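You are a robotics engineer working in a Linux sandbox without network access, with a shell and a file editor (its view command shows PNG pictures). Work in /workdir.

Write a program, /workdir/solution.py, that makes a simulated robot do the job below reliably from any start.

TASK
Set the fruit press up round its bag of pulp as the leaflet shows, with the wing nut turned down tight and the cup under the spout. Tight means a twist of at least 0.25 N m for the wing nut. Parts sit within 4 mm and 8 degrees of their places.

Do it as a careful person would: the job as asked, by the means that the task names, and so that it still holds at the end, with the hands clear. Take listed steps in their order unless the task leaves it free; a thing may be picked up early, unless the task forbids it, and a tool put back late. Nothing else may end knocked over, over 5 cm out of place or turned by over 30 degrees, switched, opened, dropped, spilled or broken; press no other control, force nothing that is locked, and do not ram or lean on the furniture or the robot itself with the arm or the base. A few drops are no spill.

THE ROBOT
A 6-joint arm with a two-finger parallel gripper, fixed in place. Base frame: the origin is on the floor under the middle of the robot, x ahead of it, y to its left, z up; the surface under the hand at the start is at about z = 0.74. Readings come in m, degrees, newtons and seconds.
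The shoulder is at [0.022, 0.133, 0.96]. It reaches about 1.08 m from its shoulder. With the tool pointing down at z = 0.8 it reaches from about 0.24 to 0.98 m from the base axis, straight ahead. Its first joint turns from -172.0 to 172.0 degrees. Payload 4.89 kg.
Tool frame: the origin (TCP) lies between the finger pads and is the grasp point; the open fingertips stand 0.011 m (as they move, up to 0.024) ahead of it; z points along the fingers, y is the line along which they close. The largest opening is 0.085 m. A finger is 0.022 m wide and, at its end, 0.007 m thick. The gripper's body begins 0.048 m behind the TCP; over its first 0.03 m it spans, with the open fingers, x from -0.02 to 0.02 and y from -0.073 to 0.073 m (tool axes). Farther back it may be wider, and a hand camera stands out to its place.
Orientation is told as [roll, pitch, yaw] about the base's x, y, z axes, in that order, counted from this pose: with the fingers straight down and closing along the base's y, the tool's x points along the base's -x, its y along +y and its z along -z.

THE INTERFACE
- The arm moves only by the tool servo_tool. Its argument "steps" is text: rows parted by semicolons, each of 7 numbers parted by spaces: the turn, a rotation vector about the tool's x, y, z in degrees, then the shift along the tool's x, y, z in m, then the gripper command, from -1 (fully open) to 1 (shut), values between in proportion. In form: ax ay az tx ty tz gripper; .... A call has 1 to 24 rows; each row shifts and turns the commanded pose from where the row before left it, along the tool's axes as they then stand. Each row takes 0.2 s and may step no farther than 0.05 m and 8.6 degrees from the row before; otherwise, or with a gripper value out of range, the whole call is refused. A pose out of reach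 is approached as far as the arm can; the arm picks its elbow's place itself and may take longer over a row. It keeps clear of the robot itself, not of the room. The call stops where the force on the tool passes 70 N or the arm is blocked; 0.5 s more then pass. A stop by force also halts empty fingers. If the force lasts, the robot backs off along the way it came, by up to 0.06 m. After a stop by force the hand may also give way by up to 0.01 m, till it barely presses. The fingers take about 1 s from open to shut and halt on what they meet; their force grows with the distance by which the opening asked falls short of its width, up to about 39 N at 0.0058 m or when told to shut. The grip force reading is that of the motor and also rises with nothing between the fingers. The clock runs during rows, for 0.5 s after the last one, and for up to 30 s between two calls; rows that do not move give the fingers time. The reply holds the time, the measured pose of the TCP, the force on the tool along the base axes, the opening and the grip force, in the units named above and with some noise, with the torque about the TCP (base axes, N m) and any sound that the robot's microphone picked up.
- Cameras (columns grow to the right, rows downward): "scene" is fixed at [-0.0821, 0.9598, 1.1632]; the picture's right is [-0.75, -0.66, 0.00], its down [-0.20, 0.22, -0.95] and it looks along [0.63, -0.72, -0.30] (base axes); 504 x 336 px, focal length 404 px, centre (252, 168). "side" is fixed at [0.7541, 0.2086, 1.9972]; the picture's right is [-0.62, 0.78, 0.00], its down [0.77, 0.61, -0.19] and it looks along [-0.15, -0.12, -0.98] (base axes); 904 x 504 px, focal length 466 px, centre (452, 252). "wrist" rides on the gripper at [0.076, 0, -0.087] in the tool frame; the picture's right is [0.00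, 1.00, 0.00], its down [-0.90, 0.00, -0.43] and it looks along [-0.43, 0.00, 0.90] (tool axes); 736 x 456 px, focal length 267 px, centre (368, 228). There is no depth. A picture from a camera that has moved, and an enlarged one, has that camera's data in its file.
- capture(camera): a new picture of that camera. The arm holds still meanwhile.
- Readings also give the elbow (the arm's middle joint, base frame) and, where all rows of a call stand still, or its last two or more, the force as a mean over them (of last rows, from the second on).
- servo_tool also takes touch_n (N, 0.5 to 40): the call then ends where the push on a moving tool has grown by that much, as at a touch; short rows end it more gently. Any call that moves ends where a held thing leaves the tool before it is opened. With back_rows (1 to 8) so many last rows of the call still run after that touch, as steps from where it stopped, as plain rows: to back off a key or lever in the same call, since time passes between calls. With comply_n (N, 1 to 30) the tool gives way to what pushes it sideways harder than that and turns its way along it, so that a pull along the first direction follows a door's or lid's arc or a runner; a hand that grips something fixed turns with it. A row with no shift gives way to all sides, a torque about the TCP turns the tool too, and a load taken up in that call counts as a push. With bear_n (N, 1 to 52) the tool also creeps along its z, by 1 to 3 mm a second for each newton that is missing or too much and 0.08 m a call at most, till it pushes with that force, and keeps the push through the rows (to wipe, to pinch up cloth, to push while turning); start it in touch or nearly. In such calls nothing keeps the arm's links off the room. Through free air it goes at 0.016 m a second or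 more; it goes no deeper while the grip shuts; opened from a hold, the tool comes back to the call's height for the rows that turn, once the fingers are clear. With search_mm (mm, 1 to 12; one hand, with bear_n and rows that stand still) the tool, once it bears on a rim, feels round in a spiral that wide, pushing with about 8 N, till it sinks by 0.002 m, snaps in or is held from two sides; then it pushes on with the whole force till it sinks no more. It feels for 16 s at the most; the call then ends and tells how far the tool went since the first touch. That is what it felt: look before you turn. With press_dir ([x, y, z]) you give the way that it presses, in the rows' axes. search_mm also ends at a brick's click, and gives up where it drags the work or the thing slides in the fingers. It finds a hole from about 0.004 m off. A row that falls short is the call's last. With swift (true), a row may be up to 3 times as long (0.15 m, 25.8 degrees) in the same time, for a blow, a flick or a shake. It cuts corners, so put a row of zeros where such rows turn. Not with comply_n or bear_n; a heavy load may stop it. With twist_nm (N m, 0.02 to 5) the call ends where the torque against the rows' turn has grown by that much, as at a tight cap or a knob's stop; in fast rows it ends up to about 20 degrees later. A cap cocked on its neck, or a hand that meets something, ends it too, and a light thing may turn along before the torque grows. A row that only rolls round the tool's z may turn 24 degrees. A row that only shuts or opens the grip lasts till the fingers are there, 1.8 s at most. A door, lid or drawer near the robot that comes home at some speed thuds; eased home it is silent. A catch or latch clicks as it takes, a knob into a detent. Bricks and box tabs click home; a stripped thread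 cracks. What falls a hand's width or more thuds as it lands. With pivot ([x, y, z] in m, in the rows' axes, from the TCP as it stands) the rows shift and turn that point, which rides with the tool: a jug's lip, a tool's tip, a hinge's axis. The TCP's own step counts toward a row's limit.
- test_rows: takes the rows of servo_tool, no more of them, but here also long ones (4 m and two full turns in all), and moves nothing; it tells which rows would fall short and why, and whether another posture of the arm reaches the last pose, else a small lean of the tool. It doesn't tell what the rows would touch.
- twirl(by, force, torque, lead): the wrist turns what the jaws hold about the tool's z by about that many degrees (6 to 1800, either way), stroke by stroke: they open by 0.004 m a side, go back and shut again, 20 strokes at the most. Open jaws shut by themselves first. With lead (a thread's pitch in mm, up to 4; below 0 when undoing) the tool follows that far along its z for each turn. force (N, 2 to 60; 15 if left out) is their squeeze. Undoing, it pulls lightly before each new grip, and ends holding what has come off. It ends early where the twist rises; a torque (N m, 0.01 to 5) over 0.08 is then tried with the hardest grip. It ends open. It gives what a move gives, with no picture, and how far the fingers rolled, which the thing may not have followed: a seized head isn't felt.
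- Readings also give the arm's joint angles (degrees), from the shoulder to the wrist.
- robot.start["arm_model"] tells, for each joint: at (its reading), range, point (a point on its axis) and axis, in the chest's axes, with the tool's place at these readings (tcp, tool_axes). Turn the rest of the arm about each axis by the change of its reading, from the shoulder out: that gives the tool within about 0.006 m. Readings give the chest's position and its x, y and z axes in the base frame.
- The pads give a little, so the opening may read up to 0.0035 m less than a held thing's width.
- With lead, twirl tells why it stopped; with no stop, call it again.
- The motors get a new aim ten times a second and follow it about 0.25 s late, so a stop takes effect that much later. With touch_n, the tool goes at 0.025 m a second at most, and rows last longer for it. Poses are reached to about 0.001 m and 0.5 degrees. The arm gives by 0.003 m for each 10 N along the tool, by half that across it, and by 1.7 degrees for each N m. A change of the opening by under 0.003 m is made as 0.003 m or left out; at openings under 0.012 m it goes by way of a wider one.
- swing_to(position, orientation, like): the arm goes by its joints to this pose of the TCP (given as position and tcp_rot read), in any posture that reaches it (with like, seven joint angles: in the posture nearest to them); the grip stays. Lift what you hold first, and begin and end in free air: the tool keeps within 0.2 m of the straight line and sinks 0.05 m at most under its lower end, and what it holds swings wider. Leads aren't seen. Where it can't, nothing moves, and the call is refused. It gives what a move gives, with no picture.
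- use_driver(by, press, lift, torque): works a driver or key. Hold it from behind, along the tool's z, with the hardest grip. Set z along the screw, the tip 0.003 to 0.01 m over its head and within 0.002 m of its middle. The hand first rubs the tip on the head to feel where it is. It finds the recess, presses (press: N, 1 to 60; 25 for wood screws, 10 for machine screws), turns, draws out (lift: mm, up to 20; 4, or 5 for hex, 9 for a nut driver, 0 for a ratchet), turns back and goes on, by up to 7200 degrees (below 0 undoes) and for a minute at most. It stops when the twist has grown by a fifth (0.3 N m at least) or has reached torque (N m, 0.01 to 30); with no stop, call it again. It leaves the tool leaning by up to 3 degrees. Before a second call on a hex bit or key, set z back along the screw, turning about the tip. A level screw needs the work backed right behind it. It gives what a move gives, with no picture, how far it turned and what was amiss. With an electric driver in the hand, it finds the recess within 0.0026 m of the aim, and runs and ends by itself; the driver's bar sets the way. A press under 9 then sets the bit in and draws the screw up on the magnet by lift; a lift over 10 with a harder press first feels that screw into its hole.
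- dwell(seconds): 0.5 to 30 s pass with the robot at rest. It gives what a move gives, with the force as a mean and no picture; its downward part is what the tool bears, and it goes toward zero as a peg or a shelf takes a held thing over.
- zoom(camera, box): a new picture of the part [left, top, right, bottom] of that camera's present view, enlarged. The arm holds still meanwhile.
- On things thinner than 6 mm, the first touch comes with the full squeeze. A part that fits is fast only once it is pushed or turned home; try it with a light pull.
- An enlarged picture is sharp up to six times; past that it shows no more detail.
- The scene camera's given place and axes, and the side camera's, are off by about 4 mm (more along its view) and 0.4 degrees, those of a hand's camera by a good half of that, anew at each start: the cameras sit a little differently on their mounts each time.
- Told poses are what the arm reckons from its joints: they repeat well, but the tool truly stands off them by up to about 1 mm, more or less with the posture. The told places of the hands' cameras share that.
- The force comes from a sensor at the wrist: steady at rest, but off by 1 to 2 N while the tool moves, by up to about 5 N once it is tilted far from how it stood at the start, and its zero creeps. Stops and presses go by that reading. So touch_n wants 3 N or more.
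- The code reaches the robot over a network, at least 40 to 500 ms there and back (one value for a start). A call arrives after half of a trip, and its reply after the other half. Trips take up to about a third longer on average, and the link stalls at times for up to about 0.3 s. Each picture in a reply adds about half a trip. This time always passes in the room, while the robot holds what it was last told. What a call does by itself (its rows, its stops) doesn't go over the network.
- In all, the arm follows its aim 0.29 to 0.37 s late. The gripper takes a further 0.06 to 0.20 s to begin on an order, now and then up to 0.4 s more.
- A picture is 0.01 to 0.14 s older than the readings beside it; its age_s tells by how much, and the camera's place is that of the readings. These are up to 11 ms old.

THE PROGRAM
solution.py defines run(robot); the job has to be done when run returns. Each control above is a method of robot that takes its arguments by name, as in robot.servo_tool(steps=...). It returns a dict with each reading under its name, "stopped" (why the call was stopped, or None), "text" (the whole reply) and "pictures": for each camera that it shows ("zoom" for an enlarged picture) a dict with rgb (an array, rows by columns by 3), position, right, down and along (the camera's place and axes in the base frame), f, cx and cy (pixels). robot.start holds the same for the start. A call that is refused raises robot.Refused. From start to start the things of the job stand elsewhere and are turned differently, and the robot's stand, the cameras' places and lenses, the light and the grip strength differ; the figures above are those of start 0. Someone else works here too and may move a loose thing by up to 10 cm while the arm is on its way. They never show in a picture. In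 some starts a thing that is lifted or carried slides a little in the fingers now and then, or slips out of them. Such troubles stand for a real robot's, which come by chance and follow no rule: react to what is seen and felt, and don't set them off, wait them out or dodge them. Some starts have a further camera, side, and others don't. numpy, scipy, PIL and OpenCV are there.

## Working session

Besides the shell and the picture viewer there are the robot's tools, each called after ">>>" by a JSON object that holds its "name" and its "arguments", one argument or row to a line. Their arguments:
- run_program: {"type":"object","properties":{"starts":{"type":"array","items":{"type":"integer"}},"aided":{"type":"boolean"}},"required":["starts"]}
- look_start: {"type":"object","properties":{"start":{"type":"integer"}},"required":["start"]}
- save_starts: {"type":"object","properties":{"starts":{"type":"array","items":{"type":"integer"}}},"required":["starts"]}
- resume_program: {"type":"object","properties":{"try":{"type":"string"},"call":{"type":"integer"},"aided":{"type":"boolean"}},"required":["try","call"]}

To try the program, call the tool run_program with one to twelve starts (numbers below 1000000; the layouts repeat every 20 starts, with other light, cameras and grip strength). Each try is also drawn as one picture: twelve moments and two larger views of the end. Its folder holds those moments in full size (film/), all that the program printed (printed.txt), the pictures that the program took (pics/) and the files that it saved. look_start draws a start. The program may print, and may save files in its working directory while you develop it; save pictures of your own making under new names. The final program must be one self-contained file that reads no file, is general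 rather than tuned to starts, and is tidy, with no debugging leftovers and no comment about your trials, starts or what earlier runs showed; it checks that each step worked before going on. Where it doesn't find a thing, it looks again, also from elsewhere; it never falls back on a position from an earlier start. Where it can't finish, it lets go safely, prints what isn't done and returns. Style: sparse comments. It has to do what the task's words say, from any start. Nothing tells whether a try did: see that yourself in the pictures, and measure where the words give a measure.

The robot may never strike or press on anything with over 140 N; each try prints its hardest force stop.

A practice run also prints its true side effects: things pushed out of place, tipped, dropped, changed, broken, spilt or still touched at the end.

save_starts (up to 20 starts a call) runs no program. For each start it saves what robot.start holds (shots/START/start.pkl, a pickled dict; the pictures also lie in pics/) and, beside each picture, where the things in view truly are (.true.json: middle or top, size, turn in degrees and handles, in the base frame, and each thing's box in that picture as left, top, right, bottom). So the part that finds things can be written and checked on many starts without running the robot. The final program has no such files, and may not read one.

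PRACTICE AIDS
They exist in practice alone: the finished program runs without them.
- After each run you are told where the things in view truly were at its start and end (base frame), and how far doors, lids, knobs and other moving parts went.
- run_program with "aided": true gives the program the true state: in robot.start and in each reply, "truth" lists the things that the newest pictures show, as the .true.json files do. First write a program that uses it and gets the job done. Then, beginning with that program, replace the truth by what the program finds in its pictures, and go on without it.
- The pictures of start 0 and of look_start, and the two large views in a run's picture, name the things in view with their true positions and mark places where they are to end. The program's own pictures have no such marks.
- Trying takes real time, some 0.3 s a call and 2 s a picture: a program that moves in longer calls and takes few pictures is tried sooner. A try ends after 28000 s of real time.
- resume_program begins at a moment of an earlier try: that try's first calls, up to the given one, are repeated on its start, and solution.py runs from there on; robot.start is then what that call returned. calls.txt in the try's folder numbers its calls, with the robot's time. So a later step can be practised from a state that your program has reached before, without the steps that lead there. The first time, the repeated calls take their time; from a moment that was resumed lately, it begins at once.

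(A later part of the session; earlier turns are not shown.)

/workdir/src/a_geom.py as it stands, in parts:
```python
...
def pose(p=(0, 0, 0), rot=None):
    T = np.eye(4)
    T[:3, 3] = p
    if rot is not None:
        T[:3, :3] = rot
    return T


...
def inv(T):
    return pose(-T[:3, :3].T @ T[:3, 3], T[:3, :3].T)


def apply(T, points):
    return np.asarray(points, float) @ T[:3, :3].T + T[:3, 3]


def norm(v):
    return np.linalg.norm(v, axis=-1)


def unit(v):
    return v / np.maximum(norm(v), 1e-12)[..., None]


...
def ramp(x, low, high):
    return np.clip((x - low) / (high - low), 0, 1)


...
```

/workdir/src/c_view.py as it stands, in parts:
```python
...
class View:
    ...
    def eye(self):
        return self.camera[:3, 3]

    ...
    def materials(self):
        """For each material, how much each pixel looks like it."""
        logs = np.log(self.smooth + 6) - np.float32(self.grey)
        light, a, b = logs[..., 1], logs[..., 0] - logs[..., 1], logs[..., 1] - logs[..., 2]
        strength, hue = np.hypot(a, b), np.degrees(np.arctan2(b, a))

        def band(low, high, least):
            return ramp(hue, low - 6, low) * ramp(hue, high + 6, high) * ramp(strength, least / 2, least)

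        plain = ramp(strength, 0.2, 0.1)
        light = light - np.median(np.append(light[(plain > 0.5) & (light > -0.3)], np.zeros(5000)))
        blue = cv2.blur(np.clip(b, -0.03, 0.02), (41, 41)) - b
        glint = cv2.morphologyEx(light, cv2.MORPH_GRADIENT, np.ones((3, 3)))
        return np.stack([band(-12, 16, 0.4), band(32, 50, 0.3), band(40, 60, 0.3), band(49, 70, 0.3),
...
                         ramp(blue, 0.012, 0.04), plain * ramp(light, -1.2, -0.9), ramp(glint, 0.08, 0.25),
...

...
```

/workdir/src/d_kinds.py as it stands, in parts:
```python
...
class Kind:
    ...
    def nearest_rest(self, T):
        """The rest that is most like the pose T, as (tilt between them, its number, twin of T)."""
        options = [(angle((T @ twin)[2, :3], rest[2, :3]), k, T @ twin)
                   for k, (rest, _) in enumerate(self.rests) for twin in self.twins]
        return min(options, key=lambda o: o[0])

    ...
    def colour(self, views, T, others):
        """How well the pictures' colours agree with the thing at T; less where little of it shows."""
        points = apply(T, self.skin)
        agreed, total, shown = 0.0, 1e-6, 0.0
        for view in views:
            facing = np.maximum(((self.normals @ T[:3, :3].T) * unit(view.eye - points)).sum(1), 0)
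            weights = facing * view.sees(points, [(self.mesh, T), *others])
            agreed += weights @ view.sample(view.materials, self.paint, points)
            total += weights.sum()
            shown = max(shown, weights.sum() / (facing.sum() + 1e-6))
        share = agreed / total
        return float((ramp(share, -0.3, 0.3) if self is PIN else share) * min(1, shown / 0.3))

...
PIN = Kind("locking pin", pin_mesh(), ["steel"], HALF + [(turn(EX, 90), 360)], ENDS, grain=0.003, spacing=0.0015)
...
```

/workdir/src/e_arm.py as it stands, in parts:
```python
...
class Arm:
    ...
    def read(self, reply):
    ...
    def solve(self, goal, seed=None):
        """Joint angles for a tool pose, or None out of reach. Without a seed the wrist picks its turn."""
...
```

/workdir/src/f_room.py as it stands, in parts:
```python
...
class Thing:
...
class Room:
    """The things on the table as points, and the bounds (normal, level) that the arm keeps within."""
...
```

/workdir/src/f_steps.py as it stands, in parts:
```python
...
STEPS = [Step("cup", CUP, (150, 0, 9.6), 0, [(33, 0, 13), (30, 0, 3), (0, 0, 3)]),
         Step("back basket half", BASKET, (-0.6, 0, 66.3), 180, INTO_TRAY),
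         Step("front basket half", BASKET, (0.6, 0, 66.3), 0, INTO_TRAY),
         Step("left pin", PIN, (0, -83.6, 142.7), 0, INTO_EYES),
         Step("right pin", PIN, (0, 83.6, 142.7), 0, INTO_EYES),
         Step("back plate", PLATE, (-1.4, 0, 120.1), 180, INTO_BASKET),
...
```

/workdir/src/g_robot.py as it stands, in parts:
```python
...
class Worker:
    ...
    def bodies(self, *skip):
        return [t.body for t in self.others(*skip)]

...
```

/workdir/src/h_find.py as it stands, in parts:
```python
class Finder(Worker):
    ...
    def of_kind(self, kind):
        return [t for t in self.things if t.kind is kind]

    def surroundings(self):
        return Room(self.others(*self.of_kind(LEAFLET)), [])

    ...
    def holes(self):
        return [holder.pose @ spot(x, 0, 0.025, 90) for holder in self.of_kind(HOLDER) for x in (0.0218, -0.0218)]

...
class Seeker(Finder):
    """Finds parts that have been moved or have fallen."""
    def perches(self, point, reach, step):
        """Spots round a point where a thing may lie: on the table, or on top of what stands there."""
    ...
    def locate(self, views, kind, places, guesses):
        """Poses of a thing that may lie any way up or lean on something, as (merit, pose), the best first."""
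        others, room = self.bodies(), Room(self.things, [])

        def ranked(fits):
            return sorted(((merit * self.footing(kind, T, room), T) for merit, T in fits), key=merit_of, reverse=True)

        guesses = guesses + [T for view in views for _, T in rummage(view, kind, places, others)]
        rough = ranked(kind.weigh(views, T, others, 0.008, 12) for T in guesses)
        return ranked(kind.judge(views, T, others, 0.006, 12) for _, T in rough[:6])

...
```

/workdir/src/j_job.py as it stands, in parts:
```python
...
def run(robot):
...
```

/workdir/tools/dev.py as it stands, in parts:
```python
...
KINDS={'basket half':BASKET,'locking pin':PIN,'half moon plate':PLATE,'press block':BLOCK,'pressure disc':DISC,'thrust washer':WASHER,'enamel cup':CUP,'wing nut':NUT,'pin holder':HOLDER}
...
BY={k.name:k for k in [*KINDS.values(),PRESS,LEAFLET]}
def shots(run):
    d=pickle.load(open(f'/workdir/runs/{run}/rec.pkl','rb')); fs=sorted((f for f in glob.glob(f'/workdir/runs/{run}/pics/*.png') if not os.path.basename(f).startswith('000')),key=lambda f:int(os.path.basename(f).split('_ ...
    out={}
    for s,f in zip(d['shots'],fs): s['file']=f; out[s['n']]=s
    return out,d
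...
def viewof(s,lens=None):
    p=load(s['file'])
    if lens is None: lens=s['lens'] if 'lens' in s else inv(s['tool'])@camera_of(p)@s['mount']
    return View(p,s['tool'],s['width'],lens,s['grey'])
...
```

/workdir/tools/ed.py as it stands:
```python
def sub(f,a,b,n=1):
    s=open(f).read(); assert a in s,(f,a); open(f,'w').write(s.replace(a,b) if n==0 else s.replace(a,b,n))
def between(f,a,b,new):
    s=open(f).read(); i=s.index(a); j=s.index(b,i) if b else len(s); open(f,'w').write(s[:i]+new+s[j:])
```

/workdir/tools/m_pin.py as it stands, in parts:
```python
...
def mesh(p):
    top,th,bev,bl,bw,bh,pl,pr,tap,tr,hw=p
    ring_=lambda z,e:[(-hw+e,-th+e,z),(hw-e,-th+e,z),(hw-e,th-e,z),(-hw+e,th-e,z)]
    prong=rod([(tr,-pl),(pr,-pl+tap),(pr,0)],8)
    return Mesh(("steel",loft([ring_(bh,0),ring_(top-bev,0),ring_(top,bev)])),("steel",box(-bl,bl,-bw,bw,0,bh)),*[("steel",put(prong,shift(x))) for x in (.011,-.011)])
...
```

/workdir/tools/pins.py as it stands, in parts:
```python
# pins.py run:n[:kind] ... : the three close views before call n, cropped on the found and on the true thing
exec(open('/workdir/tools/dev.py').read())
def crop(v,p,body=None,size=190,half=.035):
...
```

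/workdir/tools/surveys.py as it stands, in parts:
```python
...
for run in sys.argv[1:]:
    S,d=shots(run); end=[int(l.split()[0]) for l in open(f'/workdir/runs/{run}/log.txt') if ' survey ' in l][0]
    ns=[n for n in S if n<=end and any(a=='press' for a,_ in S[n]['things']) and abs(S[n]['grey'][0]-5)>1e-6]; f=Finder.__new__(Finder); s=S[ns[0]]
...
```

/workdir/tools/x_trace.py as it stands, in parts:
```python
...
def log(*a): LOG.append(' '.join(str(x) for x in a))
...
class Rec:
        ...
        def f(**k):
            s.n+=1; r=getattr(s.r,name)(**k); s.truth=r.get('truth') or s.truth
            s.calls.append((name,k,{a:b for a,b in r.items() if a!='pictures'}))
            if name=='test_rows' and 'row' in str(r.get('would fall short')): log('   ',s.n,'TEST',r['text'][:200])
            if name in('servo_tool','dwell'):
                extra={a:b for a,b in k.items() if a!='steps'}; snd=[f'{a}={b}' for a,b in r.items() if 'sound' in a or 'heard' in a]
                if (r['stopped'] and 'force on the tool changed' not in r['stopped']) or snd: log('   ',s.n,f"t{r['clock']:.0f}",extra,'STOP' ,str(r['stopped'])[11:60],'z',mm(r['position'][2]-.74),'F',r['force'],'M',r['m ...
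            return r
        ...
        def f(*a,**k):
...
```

View /workdir/v/m.png

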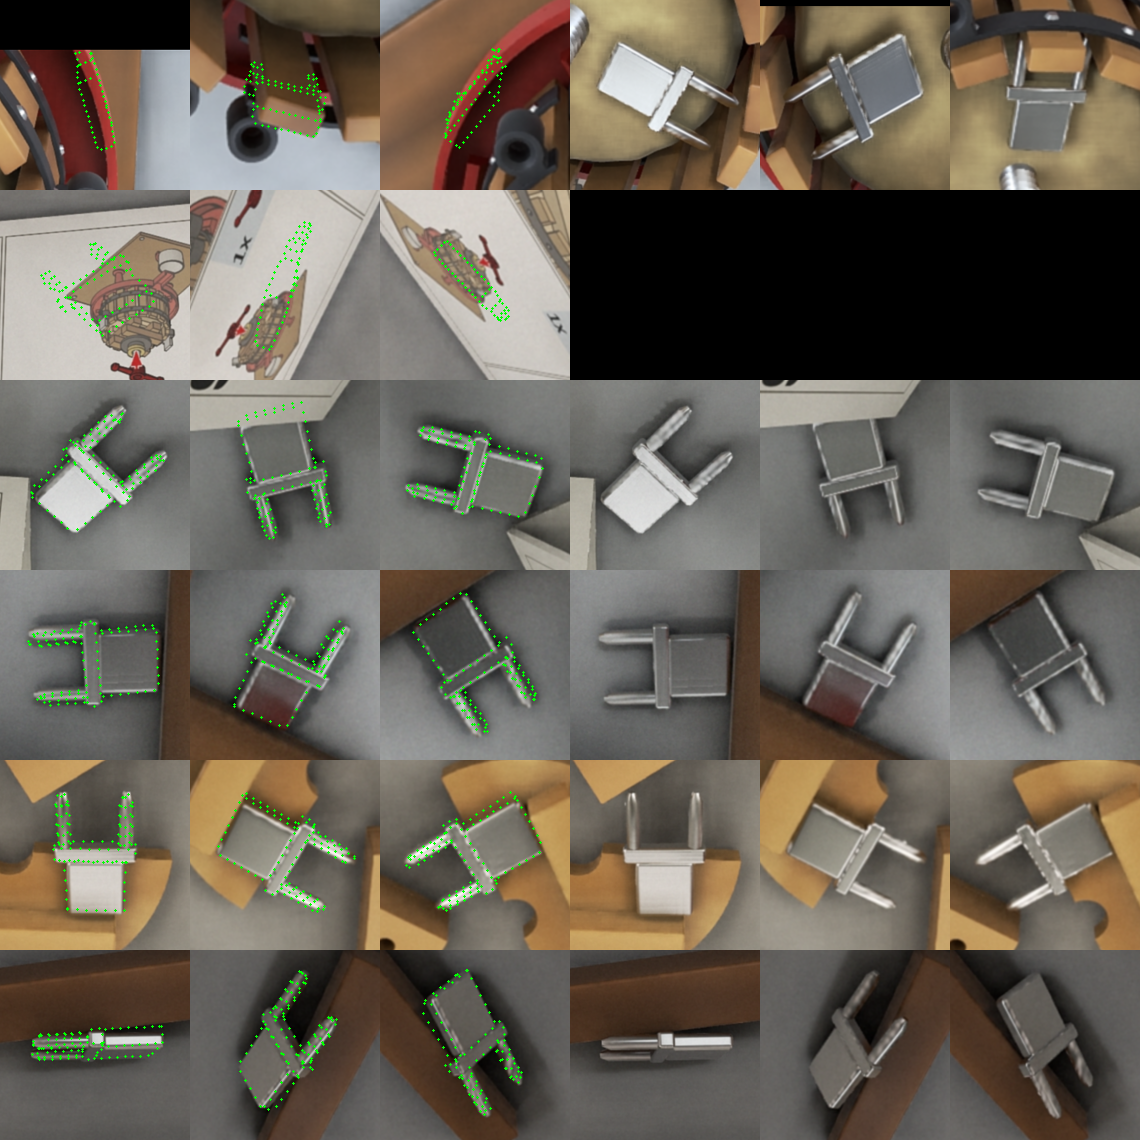

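```bash
cd /workdir; export OMP_NUM_THREADS=1; python3 - <<'E'
exec(open('tools/ed.py').read())
sub('src/c_view.py',"        glint = cv2.morphologyEx(light, cv2.MORPH_GRADIENT, np.ones((3, 3)))\n","        steel = ramp(strength, 0.32, 0.16) * ramp(light, -1.2, -0.8)\n")
sub('src/c_view.py','ramp(glint, 0.08, 0.25),','steel,')
sub('src/d_kinds.py','''        share = agreed / total
        return float((ramp(share, -0.3, 0.3) if self is PIN else share) * min(1, shown / 0.3))''','''        return float(agreed / total * min(1, shown / 0.3))''')
sub('src/h_find.py','others, room = self.bodies(), Room(self.things, [])','others, room = self.bodies(), self.surroundings()')
E
cat > tools/relocate.py <<'E'
# relocate.py kind run[:max] ... : repeats the recorded searches for a kind
exec(open('/workdir/tools/dev.py').read())
kind=next(v for k,v in KINDS.items() if sys.argv[1] in k)
for a in sys.argv[2:]:
    run,*mx=a.split(':'); S,d=shots(run); ns=[int(l.split()[0]) for l in open(f'/workdir/runs/{run}/log.txt') if f' locate {kind.name[:9]}' in l]
    if mx: ns=[n for n in ns if str(n) in mx[0].split(',')] if ',' in mx[0] else ns[:int(mx[0])]
    for n in ns:
        ms=[m for m in sorted(S) if m<=n][-3:]; vs=[viewof(S[m]) for m in ms]; f=Seeker.__new__(Seeker); f.things=[Thing(BY[x],T) for x,T in S[ms[-1]]['things']]; f.press=f.things[0]; P=inv(f.press.pose)
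        rays=[(v.eye,unit(v.camera[:3,:3]@np.r_[(v.size/2-v.centre)/v.f,1])) for v in vs]; A=sum(np.eye(3)-np.outer(r,r) for e,r in rays); c=np.linalg.solve(A+1e-3*np.eye(3),sum((np.eye(3)-np.outer(r,r))@e for e,r in rays)+1e-3*(rays[0][0]+rays[0][1]*(rays[0][0][2]-.76)/-rays[0][1][2]))
        close=np.mean([v.f for v in vs])>700
        tr=[x for m in ms for x in d['calls'][m-1][2].get('truth') or [] if kind.name in x['name'] and all(norm(t.middle-x['centre'])>.01 for t in f.of_kind(kind))]; p=np.array(tr[-1]['centre']) if tr else None
        t0=time.time(); g=[f.press.pose@s.target for s in STEPS if s.kind is kind]+f.holes()*(kind is PIN)
        if not close: c=rays[0][0]+rays[0][1]*(rays[0][0][2]-.74)/-rays[0][1][2]
        r=f.locate(vs,kind,f.perches(c,0.02+kind.mesh.radius/2,kind.grain/2) if close else f.perches(c,.3,kind.grain),[] if close else g)
        r=r[:1]+[x for x in r[1:] if norm(x[1][:3,3]-r[0][1][:3,3])>.01][:2]
        def ds(m,T):
            mid=apply(T,kind.mesh.middle); e=999 if p is None else norm(mid-p)*1000; k=kind.nearest_rest(T)
            return f'{m:.2f}c{kind.colour(vs,T,f.bodies()):.1f}'+(f'OK{e:.0f}r{k[1]}+{k[0]:.0f}' if e<12 else str(np.round(apply(P,mid)*1000).astype(int).tolist()).replace(' ',''))
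        print(run[-7:],n,'close' if close else 'wide','T' ,p is not None and f'{norm((p-c)[:2])*1000:.0f}',*[ds(*x) for x in r],flush=True)
E
python3 tools/relocate.py pin 019_start{1,2,7,11} 019_start9:5 > /tmp/a.txt & python3 tools/relocate.py pin 019_start4 019_start3:4 019_start5 016_start4:3 ; wait; cat /tmp/a.txt
```

```text
_start4 113 wide T 98 0.73c1.0OK1r1+6 0.36c1.0[250,231,6] 0.29c1.0[261,399,23]
_start4 125 close T 3 0.65c0.9OK0r1+4 0.47c0.7[57,76,103]
_start4 178 wide T 14 0.82c1.0OK2r1+4 0.44c1.0[264,435,26] 0.34c1.0[263,432,20]
_start4 190 wide T 4 0.69c1.0OK1r1+10 0.42c1.0[253,140,23]
_start3 115 wide T 625 0.37c0.9[245,-157,25] 0.31c0.8[239,3,26] 0.31c0.9[258,-106,7]
_start3 127 wide T 578 0.47c1.0[244,163,27] 0.41c0.8[254,254,7] 0.20c0.9[248,175,18]
_start3 139 wide T 377 0.51c0.8[187,-295,23] 0.22c1.0[250,-112,27] 0.21c0.9[265,-163,27]
_start3 151 wide T 668 0.28c0.9[254,-70,25] 0.22c0.7[-106,-77,13] 0.22c0.7[-106,-77,14]
_start5 305 wide T 29 0.78c1.0OK2r1+3 0.59c1.0[-184,34,25]
_start5 317 wide T 8 0.74c1.0OK1r1+2
_start5 353 wide T 397 0.31c1.0[226,-119,4] 0.26c0.9[251,-101,3] 0.25c1.0[247,-78,20]
_start5 365 wide T 9 0.77c1.0OK1r1+2
_start5 387 wide T 28 0.83c1.0OK1r1+1 0.70c1.0[-104,-168,22]
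_start5 399 wide T 8 0.72c1.0OK1r1+0
_start5 470 wide T 344 0.27c1.0[258,-466,10] 0.18c1.0[258,-442,10] 0.17c0.7[125,-444,3]
_start5 482 wide T 8 0.77c1.0OK0r1+4
_start4 151 wide T 85 0.75c0.9OK5r1+28 0.33c1.0[-180,161,4] 0.32c1.0[126,157,5]
_start4 163 wide T 4 0.73c0.9OK1r1+27 0.55c1.0[259,133,22]
_start4 201 wide T 211 0.67c0.9OK3r1+26 0.30c1.0[-170,103,26] 0.30c1.0[-171,99,26]
_start1 114 wide T 68 0.89c1.0OK4r1+9 0.65c1.0[-164,167,26] 0.52c1.0[-106,369,26]
_start1 126 wide T 8 0.78c1.0OK2r1+3
_start2 116 wide T 50 0.53c1.0[145,198,24] 0.39c0.9[146,185,25] 0.38c0.9[249,-71,6]
_start2 128 wide T 278 0.22c0.9[247,260,2] 0.21c0.9[247,246,10] 0.21c1.0[150,291,15]
_start2 140 wide T 58 0.63c0.9OK1r1+5 0.47c0.9[-151,105,7] 0.32c0.9[-150,114,10]
_start2 167 wide T 75 0.39c1.0[144,-238,27] 0.38c1.0[257,-288,23] 0.32c1.0[137,212,3]
_start2 179 wide T 305 0.27c1.0[239,-1,22] 0.24c1.0[247,16,24] 0.24c1.0[242,184,13]
_start2 191 wide T 113 0.38c0.8[-133,71,26] 0.35c0.9[-133,47,8] 0.29c0.9[-150,51,14]
_start7 116 wide T 56 0.80c1.0OK1r1+4 0.60c1.0[-59,140,27] 0.58c1.0[-41,137,25]
_start7 127 wide T 6 0.67c0.9OK2r1+1
start11 117 wide T 8 0.57c1.0[161,-196,25] 0.35c0.9[269,4,9] 0.23c1.0[255,13,17]
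start11 129 wide T 285 0.43c0.9[251,-168,2] 0.41c1.0[262,-244,1] 0.22c1.0[261,-243,3]
start11 140 wide T 327 0.30c1.0[-193,293,11] 0.00c0.0[0,-84,147] 0.00c0.0[0,84,147]
_start9 133 wide T 31 0.31c0.8[-126,329,27] 0.24c0.9OK8r0+18 0.21c0.8OK10r1+47
_start9 145 wide T 3 0.59c0.9OK5r1+27 0.41c0.8[-124,308,25] 0.37c0.9[-138,325,22]
_start9 173 wide T 3 0.44c0.6OK1r0+2 0.32c0.9[261,363,7] 0.27c0.8[160,206,20]
_start9 185 wide T 273 0.46c0.9[-103,42,30] 0.40c1.0[-106,27,33] 0.28c0.9[-79,119,1]
```

```bash
cd /workdir; ls; wc -l src/*.py; ls tools; cat /tmp/cfg.py
```

```text
pics
runs
shots
solution.py
src
start0
tools
v
  183 src/a_geom.py
  124 src/b_models.py
  192 src/c_view.py
  253 src/d_kinds.py
  141 src/e_arm.py
  107 src/f_room.py
  111 src/f_steps.py
  155 src/g_robot.py
  194 src/h_find.py
  340 src/i_hand.py
  224 src/j_job.py
 2024 total
brief.sh
build.py
cal.py
calls.py
col0.py
crop.py
dev.py
dl.sh
dropmock.py
ed.py
ev.sh
fallback_017.py
inhand.pkl
inhand.py
inhand_data.py
lanes.py
layouts.pkl
layouts.py
lg.sh
lib0.py
m_hand.py
m_leaf.py
m_parts.py
m_parts2.py
m_pin.py
m_press.py
m_press2.py
meas.py
meshes0.py
mock.py
mont.py
moved.py
ov.py
pins.py
planmock.py
relocate.py
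runmock.py
seek.py
showdump.py
slides.py
surveys.py
tri.py
why.py
x_drop.py
x_survey.py
x_trace.py
DROP={"locking pin":1}; UPTO=5; PATIENCE=0
```

```bash
cd /workdir; cat src/a_geom.py src/b_models.py src/c_view.py
```

```text
"""Sets the fruit press up as its leaflet shows.

Parts are found by colour and outline in the hand camera's pictures and measured by fitting
the edges of small 3D models: on the table, in the fingers and again in their places.
"""
from collections import Counter
from contextlib import suppress
from functools import cached_property, lru_cache
from itertools import chain, product

import cv2
import numpy as np
from scipy.linalg import block_diag
from scipy.ndimage import gaussian_filter1d, grey_dilation
from scipy.sparse import diags
from scipy.sparse.csgraph import dijkstra
from scipy.spatial import cKDTree
from scipy.spatial.transform import Rotation

MM = 0.001
TABLE = 0.74
EX, EY, EZ = np.eye(3)
SAME = np.eye(4)


# ---------------------------------------------------------------- poses

def pose(p=(0, 0, 0), rot=None):
    T = np.eye(4)
    T[:3, 3] = p
    if rot is not None:
        T[:3, :3] = rot
    return T


def shift(x=0.0, y=0.0, z=0.0):
    return pose((x, y, z))


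def turn(axis, degrees):
    return pose(rot=Rotation.from_rotvec(np.radians(degrees) * np.asarray(axis, float)).as_matrix())


def spot(x, y, z, yaw=0.0):
    return shift(x, y, z) @ turn(EZ, yaw)


def twist(v):
    return pose(v[:3], Rotation.from_rotvec(v[3:]).as_matrix())


def untwist(T):
    return np.r_[T[:3, 3], Rotation.from_matrix(T[:3, :3]).as_rotvec()]


def inv(T):
    return pose(-T[:3, :3].T @ T[:3, 3], T[:3, :3].T)


def apply(T, points):
    return np.asarray(points, float) @ T[:3, :3].T + T[:3, 3]


def norm(v):
    return np.linalg.norm(v, axis=-1)


def unit(v):
    return v / np.maximum(norm(v), 1e-12)[..., None]


def wrap(degrees, period=360.0):
    return (degrees + period / 2) % period - period / 2


def ramp(x, low, high):
    return np.clip((x - low) / (high - low), 0, 1)


def bearing(v):
    return np.degrees(np.arctan2(v[1], v[0]))


def angle(a, b):
    return np.degrees(np.arccos(np.clip(unit(a) @ unit(b), -1, 1)))


def gap(A, B):
    """Distance (m) and angle (degrees) between two poses."""
    d = untwist(inv(A) @ B)
    return norm(d[:3]), np.degrees(norm(d[3:]))


# ---------------------------------------------------------------- meshes (sizes in mm)

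def loft(rings, closed=False):
    """Skin over a row of convex polygons with equally many corners."""
    rings = np.asarray(rings, float)
    n, m = rings.shape[:2]
    faces = []
    for i in range(n if closed else n - 1):
        for j in range(m):
            a, b = i * m + j, i * m + (j + 1) % m
            c, d = (i + 1) % n * m + (j + 1) % m, (i + 1) % n * m + j
            faces += [(a, b, c), (a, c, d)]
    if not closed:
        last = (n - 1) * m
        for j in range(1, m - 1):
            faces += [(0, j + 1, j), (last, last + j, last + j + 1)]
    points, faces = rings.reshape(-1, 3) * MM, np.array(faces)
    if np.linalg.det(points[faces]).sum() < 0:
        faces = faces[:, ::-1]
    return points, faces


def box(x0, x1, y0, y1, z0, z1):
    return loft([[(x0, y0, z), (x1, y0, z), (x1, y1, z), (x0, y1, z)] for z in (z0, z1)])


def ring(profile, n=32, span=None):
    """A (radius, height) outline swept round z, wholly or over a span of degrees."""
    turns = np.radians(np.linspace(*span, n + 1) if span else np.arange(n) * 360 / n)
    return loft([[(r * np.cos(t), r * np.sin(t), z) for r, z in profile] for t in turns], not span)


def tube(r0, r1, z0, z1, n=32, span=None):
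    return ring([(r0, z0), (r1, z0), (r1, z1), (r0, z1)], n, span)


def rod(profile, n=16):
    turns = np.arange(n) * 2 * np.pi / n
    return loft([[(r * np.cos(t), r * np.sin(t), z) for t in turns] for r, z in profile])


def put(solid, T):
    return apply(T, solid[0]), solid[1]


class Mesh:
    def __init__(self, *solids):
        """Each solid is (material, (points, faces))."""
        starts = np.cumsum([0] + [len(s[0]) for _, s in solids])
        self.points = np.vstack([s[0] for _, s in solids])
        self.faces = np.vstack([s[1] + k for (_, s), k in zip(solids, starts)])
        self.material = np.concatenate([[m] * len(s[1]) for m, s in solids])
        a, b, c = self.points[self.faces].transpose(1, 0, 2)
        self.normals = unit(np.cross(b - a, c - a))
        sides = np.sort(self.faces[:, [[0, 1], [1, 2], [2, 0]]].reshape(-1, 2), axis=1)
        order = np.lexsort(sides.T)
        self.edges = sides[order[::2]]
        self.edge_faces = order.reshape(-1, 2) // 3
        n0, n1 = self.normals[self.edge_faces].transpose(1, 0, 2)
        self.sharp = (n0 * n1).sum(1) < 0.75
        self.middle = (self.points.min(0) + self.points.max(0)) / 2
        self.radius = norm(self.points - self.middle).max()

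    def scatter(self, spacing):
        """Points spread evenly over the surface, and the faces they lie on."""
        corners = self.points[self.faces]
        areas = norm(np.cross(corners[:, 1] - corners[:, 0], corners[:, 2] - corners[:, 0])) / 2
        rng = np.random.default_rng(0)
        faces = rng.choice(len(areas), int(6 * areas.sum() / spacing ** 2), p=areas / areas.sum())
        points = np.einsum("nk,nkj->nj", rng.dirichlet((1, 1, 1), len(faces)), corners[faces])
        keep = np.sort(np.unique(np.floor(points / spacing), axis=0, return_index=True)[1])
        return points[keep], faces[keep]


def hidden(eye, points, bodies):
    """Which points the bodies, each (mesh, pose), hide from the eye."""
    rays = points - eye
    limit = (1 + 0.0004 / norm(rays))[:, None]
    out = np.zeros(len(points), bool)
    for mesh, T in bodies:
        middle = apply(T, mesh.middle) - eye
        near = np.flatnonzero(~out & (norm(np.cross(unit(rays), middle)) < mesh.radius))
        if len(near):
            corners = (apply(T, mesh.points) - eye)[mesh.faces]
            parts = np.linalg.inv(corners[np.linalg.det(corners) < -1e-13]).astype(np.float32)
            a, b, c = (rays[near].astype(np.float32) @ parts[:, :, k].T for k in range(3))
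            out[near] = ((a >= 0) & (b >= 0) & (c >= 0) & (a + b + c > limit[near])).any(1)
    return out


# ---------------------------------------------------------------- the hand

OPENING = 0.0853


def linkage(width):
    """Joints of one finger as (y, z) in the tool frame, in mm."""
    y = 37 - (OPENING - width) / MM / 2
    z = np.sqrt(57.5 ** 2 - y ** 2)
    q = np.arctan2(37, 44) - np.arctan2(y, z)
    knuckle = np.array([13.2 + y, z - 77.1])
    crank = np.array([30.6 + 31.7 * np.cos(q - 0.119), 31.7 * np.sin(q - 0.119) - 83.1])
    return knuckle, crank


def lead(width):
    """How far the fingertips stand ahead of the TCP."""
    return (linkage(width)[0][1] + 44.3) * MM


def hand_boxes(width):
    """The hand as boxes (pose, half sizes) in the tool frame; the two pads come first."""
    knuckle, crank = linkage(width)
    face, tip = width / MM / 2, lead(width) / MM

    def bar(a, b, half_x, half_y, side=1, ends=0.0):
        a, b = np.array(a, float) * (side, 1), np.array(b, float) * (side, 1)
        T = shift(0, *(a + b) / 2 * MM) @ turn(EX, -bearing((b - a)[::-1]))
        return T, np.array([half_x, half_y, norm(b - a) / 2 + ends]) * MM

    links = [((face + 3.5, tip - 38), (face + 3.5, tip), 11, 3.5, 0),
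             ((face + 9.5, tip - 42), (face + 8.5, tip - 6), 7, 3.5, 0),
             (knuckle, knuckle + (18, -6.5), 14, 6.5, 5),
             ((13.2, -77.1), knuckle, 19.5, 6, 5),
             (crank, knuckle + (18, -6.5), 14, 6.5, 6),
             ((30.6, -83.1), crank, 14, 8, 7)]
    boxes = [bar(a, b, hx, hy, side, ends) for a, b, hx, hy, ends in links for side in (1, -1)]
    boxes += [bar((0, -100), (0, -63), 18, 39), bar((0, -240), (0, -98), 38, 40)]
    boxes += [(shift(-0.044, 0, -0.101), np.array([12, 18, 21]) * MM),
              (shift(0.081, 0, -0.098) @ turn(EY, -25.5), np.array([14, 14, 14]) * MM),
              (shift(0.052, 0, -0.112), np.array([18, 10, 13]) * MM)]
    return boxes


def hand_mesh(width):
    sizes = [(T, half / MM + 0.7) for T, half in hand_boxes(width)[:13]]
    return Mesh(*[("black", put(box(-x, x, -y, y, -z, z), T)) for T, (x, y, z) in sizes])


# ---------------------------------------------------------------- the things

def press_mesh():
    """Origin on the table under the spindle, x toward the spout."""
    solids = [("brown", box(-103.6, 191.8, -107.7, 107.7, 0, 9.6)),
              ("red", rod([(96, 61), (96, 66.7)], 48)),
              ("red", tube(92.1, 96, 66.7, 79, 48, (7, 353))),
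              ("red", box(95, 141.8, -11.9, 11.9, 60.8, 65)),
              ("red", put(tube(28.2, 32.8, 9.6, 16, 12, (90, 270)), shift(0.15))),
              ("pulp", rod([(60.2, 66.7), (60.2, 114), (58.7, 117.5), (55, 119)], 24)),
              ("steel", rod([(7.4, 119), (7.4, 229.3), (5.5, 233.7)]))]
    for side in (1, -1):
        solids.append(("red", box(95, 141.8, side * 9.2, side * 11.9, 65, 75.2)))
        solids += [("steel", put(rod([(4.9, 9.6), (4.9, 10.6)], 10), shift(x, side * 0.0963)))
                   for x in (-0.0922, 0.1804)]
    return Mesh(*solids)


def leaflet_mesh():
    lean = shift(z=0.006) @ turn(EY, -30)
    drawings = [("print", put(box(0, 0.6, y - 26, y + 26, z - 22, z + 22), lean))
                for y in (-150, -50, 50, 150) for z in (38, 122, 214)]
    return Mesh(("paper", put(box(-2, 0, -210, 210, 0, 300), lean)), *drawings)


def basket_mesh():
    """Origin on the basket's axis, x through the middle slat."""
    slats = [("slat", put(box(65.1, 72.9, -8.4, 8.4, 0, 87.8), turn(EZ, 19.75 * k))) for k in range(-4, 5)]
    hoops = [("black", tube(72.9, 75.2, z, z + 11.3, 18, (-87.5, 87.5))) for z in (14.4, 64.4)]
    eye = ring([(3.6, 60.3), (7.5, 60.3), (7.5, 76), (5.1, 76), (3.6, 74)], 14)
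    return Mesh(*slats, *hoops, *[("black", put(eye, shift(0.011, y))) for y in (0.0836, -0.0836)])


def pin_mesh():
    """Origin under the middle of the bridge, x through the prongs."""
    prong = rod([(1.2, -18.8), (2.3, -16.2), (2.3, 0)], 8)
    return Mesh(("steel", box(-11.2, 11.2, -3, 3, 5, 26.7)), ("steel", box(-14.8, 14.8, -2.5, 2.5, 0, 5)),
                *[("steel", put(prong, shift(x))) for x in (0.011, -0.011)])


def nut_mesh():
    wing = rod([(6.3, 13), (4.9, 48.7), (8.5, 52.4), (9.4, 56.2), (8.5, 60), (4.2, 63.7)], 10)
    return Mesh(("red", tube(8.4, 16, 0, 26, 24)),
                *[("red", put(wing, shift(z=0.016) @ turn(EY, a))) for a in (90, -90)])


def cup_mesh():
    return Mesh(("white", ring([(0.1, 0), (26.1, 0), (27.3, 41), (26.4, 41), (25.2, 2.2), (0.1, 2.2)], 28)),
                ("blue", tube(26.4, 28.4, 41, 42.7, 28)))


def plate_mesh():
    return Mesh(("pale", tube(9.5, 61.8, 0, 10, 20, (-90, 90))), ("pale", box(23.5, 38.5, -41.9, 41.9, 10, 25.8)))


def block_mesh():
    return Mesh(("brown", box(-46, 46, -10, 10, 0, 20)))


def block_roll(degrees):
    return shift(z=0.01) @ turn(EX, degrees) @ shift(z=-0.01)


def disc_mesh():
    return Mesh(("black", ring([(8.8, 0), (33, 0), (33, 6), (17, 6), (17, 18), (8.8, 18)])))


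def washer_mesh():
    return Mesh(("brass", ring([(8.8, 0), (19, 0), (19, 9), (9.9, 9), (8.8, 8)], 28)))


def holder_mesh():
    return Mesh(("pale", box(-42, 42, -25, 25, 0, 25)))


# ---------------------------------------------------------------- pictures and edge fitting

MATERIALS = ["red", "brown", "slat", "pale", "brass", "pulp", "black", "blue", "white", "steel", "paper", "print"]


def camera_of(picture):
    axes = np.column_stack([picture[k] for k in ("right", "down", "along")])
    return pose(picture["position"], Rotation.from_matrix(axes).as_matrix())


class View:
    """A picture of the hand camera; `lens` is its place on the tool and `grey` the table's colour."""

    def __init__(self, picture, tool, width, lens, grey):
        self.tool, self.camera = tool, tool @ lens
        self.f = picture["f"]
        self.centre = np.array([picture["cx"], picture["cy"]]) - 0.5
        self.smooth = cv2.GaussianBlur(np.asarray(picture["rgb"], np.float32)[..., :3], (0, 0), 0.8)
        self.size = np.array(self.smooth.shape[1::-1])
        self.hand = [(hand_mesh(width), tool)]
        self.grey = grey

    @property
    def eye(self):
        return self.camera[:3, 3]

    @cached_property
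    def materials(self):
        """For each material, how much each pixel looks like it."""
        logs = np.log(self.smooth + 6) - np.float32(self.grey)
        light, a, b = logs[..., 1], logs[..., 0] - logs[..., 1], logs[..., 1] - logs[..., 2]
        strength, hue = np.hypot(a, b), np.degrees(np.arctan2(b, a))

        def band(low, high, least):
            return ramp(hue, low - 6, low) * ramp(hue, high + 6, high) * ramp(strength, least / 2, least)

        plain = ramp(strength, 0.2, 0.1)
        light = light - np.median(np.append(light[(plain > 0.5) & (light > -0.3)], np.zeros(5000)))
        blue = cv2.blur(np.clip(b, -0.03, 0.02), (41, 41)) - b
        steel = ramp(strength, 0.32, 0.16) * ramp(light, -1.2, -0.8)
        return np.stack([band(-12, 16, 0.4), band(32, 50, 0.3), band(40, 60, 0.3), band(49, 70, 0.3),
                         band(65, 85, 0.45), band(54, 82, 0.18), plain * ramp(light, -0.45, -0.7),
                         ramp(blue, 0.012, 0.04), plain * ramp(light, -1.2, -0.9), steel,
                         plain * ramp(light, -0.9, -0.6), ramp(strength, 0.08, 0.16)])

    @cached_property
    def ridges(self):
        """For six directions, how strongly an edge runs that way at each pixel."""
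        gx, gy = (cv2.Sobel(np.log(self.smooth + 20), cv2.CV_32F, *order) / 8 for order in ((1, 0), (0, 1)))
        double = ((gy - 1j * gx) ** 2).sum(2)
        strength = ramp(np.sqrt(np.abs(double)), 0.02, 0.07)
        return np.float32([strength * np.maximum(np.cos(np.angle(double) - k * np.pi / 3), 0) ** 2 for k in range(6)])

    def project(self, points):
        q = apply(inv(self.camera), points)
        return self.f * q[..., :2] / np.maximum(q[..., 2:], 1e-3) + self.centre

    def scale(self, point):
        """Pixels to the metre at a point."""
        return self.f / max((point - self.eye) @ self.camera[:3, 2], 0.02)

    def inside(self, pixels, margin=0):
        return np.all((pixels >= margin) & (pixels <= self.size - 1 - margin), -1)

    def sees(self, points, bodies):
        seen = self.inside(self.project(points), 3)
        seen[seen] = ~hidden(self.eye, points[seen], [*bodies, *self.hand])
        return seen

    def sample(self, layers, which, points):
        u, v = np.moveaxis(np.clip(np.rint(self.project(points)), 0, self.size - 1).astype(int), -1, 0)
        return layers[which, v, u]

    def covered(self, bodies):
        """Mask of the pixels that the bodies or the hand take up, and of the picture's border."""
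        mask = np.pad(np.zeros(self.size[::-1] - 2, np.uint8), 1, constant_values=1)
        for mesh, T in [*bodies, *self.hand]:
            points = apply(T, mesh.points)
            ahead = (apply(inv(self.camera), points)[:, 2] > 0.005)[mesh.faces].all(1)
            front = np.linalg.det((points - self.eye)[mesh.faces]) < 0
            for corners in np.clip(self.project(points), -5000, 5000)[mesh.faces[ahead & front]]:
                cv2.fillConvexPoly(mask, np.rint(corners).astype(np.int32), 1)
        return cv2.dilate(mask, np.ones((3, 3))) > 0

    def outline(self, mesh, T, others=(), count=500):
        """Points along the visible edges of a mesh, and the edges' directions, in its own frame."""
        eye = apply(inv(T), self.eye)
        ends = mesh.points[mesh.edges]
        facing = np.einsum("efk,ek->ef", mesh.normals[mesh.edge_faces], unit(eye - ends[:, 0]))
        rim = (facing[:, 0] > 0) != (facing[:, 1] > 0)
        keep = rim | (mesh.sharp & (facing.min(1) > 0.12))
        ends, rim = ends[keep], rim[keep]
        pixels = self.project(apply(T, ends))
        lengths = np.clip(norm(pixels[:, 1] - pixels[:, 0]), 1e-6, 2000)
        total = np.cumsum(lengths)
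        stride = max(3.0, total[-1] / (2 * count))
        marks = np.arange(stride / 2, total[-1], stride)
        which = np.searchsorted(total, marks)
        along = ends[which, 1] - ends[which, 0]
        points = ends[which, 1] - along * ((total[which] - marks) / lengths[which])[:, None]
        seen = self.sees(apply(T, points), [(mesh, T), *others])
        return points[seen], unit(along[seen]), rim[which][seen]

    def find_edges(self, pixels, normals, reach):
        """Offset and strength of the likeliest picture edge across each point."""
        steps = np.arange(-np.ceil(reach) - 3, np.ceil(reach) + 4)
        profile = 0
        for side in (-2, 0, 2):
            at = (pixels + side * normals[:, ::-1] * [1, -1])[:, None] + steps[:, None] * normals[:, None]
            profile = profile + cv2.remap(self.smooth, at.astype(np.float32), None, cv2.INTER_LINEAR,
                                          borderMode=cv2.BORDER_REPLICATE) / 3
        slope = (profile[:, 2:] - profile[:, :-2]) / (profile.mean((1, 2), keepdims=True) + 20)
        grey = slope.mean(2, keepdims=True)
        strength = np.sqrt(grey[..., 0] ** 2 + 3 * ((slope - grey) ** 2).sum(2))
        before, here, after = strength[:, :-2], strength[:, 1:-1], strength[:, 2:]
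        steps = steps[2:-2]
        merit = here / (here + 0.12) * np.exp(-1.5 * (steps / reach) ** 2)
        best = np.argmax(merit * ((here >= before) & (here > after)), 1)
        b, h, a = (s[np.arange(len(best)), best] for s in (before, here, after))
        peak = (h >= b) & (h > a)
        return steps[best] + np.clip(0.5 * (a - b) / np.maximum(2 * h - a - b, 1e-6), -0.5, 0.5), h * peak

    def match(self, T, points, along, reach):
        """Edge equations for small twists of the body and the camera, with their misses, trust and reach."""
        world = apply(T, points)
        pixels = self.project(world)
        normals = unit(self.project(world + 1e-4 * along @ T[:3, :3].T) - pixels)[:, ::-1] * [1, -1]
        q = apply(inv(self.camera), world)
        per_metre = self.f / q[:, 2]
        span = np.clip(reach * np.median(per_metre), 2.5, 60)
        offset, strength = self.find_edges(pixels, normals, span)
        slope = np.c_[normals, -(normals * q[:, :2]).sum(1) / q[:, 2]]
        own = slope @ self.camera[:3, :3].T @ T[:3, :3]
        return (np.c_[own, np.cross(points, own), -slope, -np.cross(q, slope)],
                offset / per_metre, ramp(strength, 0.02, 0.1), span / per_metre)


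def slack(frame, millimetres, degrees):
    """Stiffness of a guess that may be off by so much along and about the axes of `frame`."""
    R, p = frame[:3, :3], frame[:3, 3]
    spread = np.block([[R, np.cross(p, R.T).T], [np.zeros((3, 3)), R]])
    spread = spread * np.r_[np.multiply(millimetres, MM), np.radians(degrees)]
    return np.linalg.inv(spread @ spread.T)


def settle(equations, stiffness, drift):
    """Robust least squares step; `drift` is how far the guess has been left already."""
    J, miss, trust, span = (np.concatenate(part) for part in zip(*equations))
    J, step = J[:, :len(drift)], np.zeros(len(drift))
    share = trust * min(1, 150 / len(miss)) / (0.3 * span + 0.0003) ** 2
    for _ in range(6):
        weighted = J.T * (share / (1 + ((miss - J @ step) / (0.3 * span)) ** 2) ** 2)
        step = np.linalg.solve(weighted @ J + stiffness, weighted @ miss - stiffness @ drift)
    return step


def fit(views, mesh, guess, stiffness, others, reach):
    """Moves a model onto the pictures' edges; also gives the share of its outline that they bear out."""
    T = guess
    for span in np.geomspace(reach, 0.001, 3 + int(2 * np.log2(reach / 0.001))):
        outlines = [(view, *view.outline(mesh, T, others, 250)) for view in views]
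        outlines = [o for o in outlines if o[3].sum() >= 8]
        if not outlines:
            return guess, 0.0
        equations = [view.match(T, points, along, span) for view, points, along, _ in outlines]
        T = T @ twist(settle(equations, stiffness, untwist(inv(guess) @ T)))
    return T, borne_out(outlines, T)


def borne_out(outlines, T):
    checks = [view.match(T, points[rim], along[rim], 0.0015)[1:] for view, points, along, rim in outlines]
    miss, trust, span = (np.concatenate(part) for part in zip(*checks))
    return float(np.mean(ramp(trust, 0, 0.5) * ramp(np.abs(miss) / span, 0.6, 0.3)))


def calibrate(views, mesh, guess, lens):
    """Fits a thing and the camera's place on the tool to views at several turns of the wrist: (support, pose, lens)."""
    T, error = guess, SAME
    stiffness = block_diag(slack(SAME, (20, 20, 0.4), (0.1, 0.1, 10)), slack(SAME, (3, 3, 5), (0.3, 0.3, 0.3)))
    for span in (0.012, 0.008, 0.006, 0.005, 0.004, 0.003, 0.002, 0.0015, 0.001, 0.001):
        for view in views:
            view.camera = view.tool @ lens @ error
        outlines = [(view, *view.outline(mesh, T)) for view in views]
        outlines = [o for o in outlines if o[3].sum() >= 8]
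        if len(outlines) < len(views):
            return 0.0, guess, lens
        equations = [view.match(T, points, along, span) for view, points, along, _ in outlines]
        step = settle(equations, stiffness / len(views), np.r_[untwist(inv(guess) @ T), untwist(error)])
        T, error = T @ twist(step[:6]), error @ twist(step[6:])
    return borne_out(outlines, T), T, lens @ error
```

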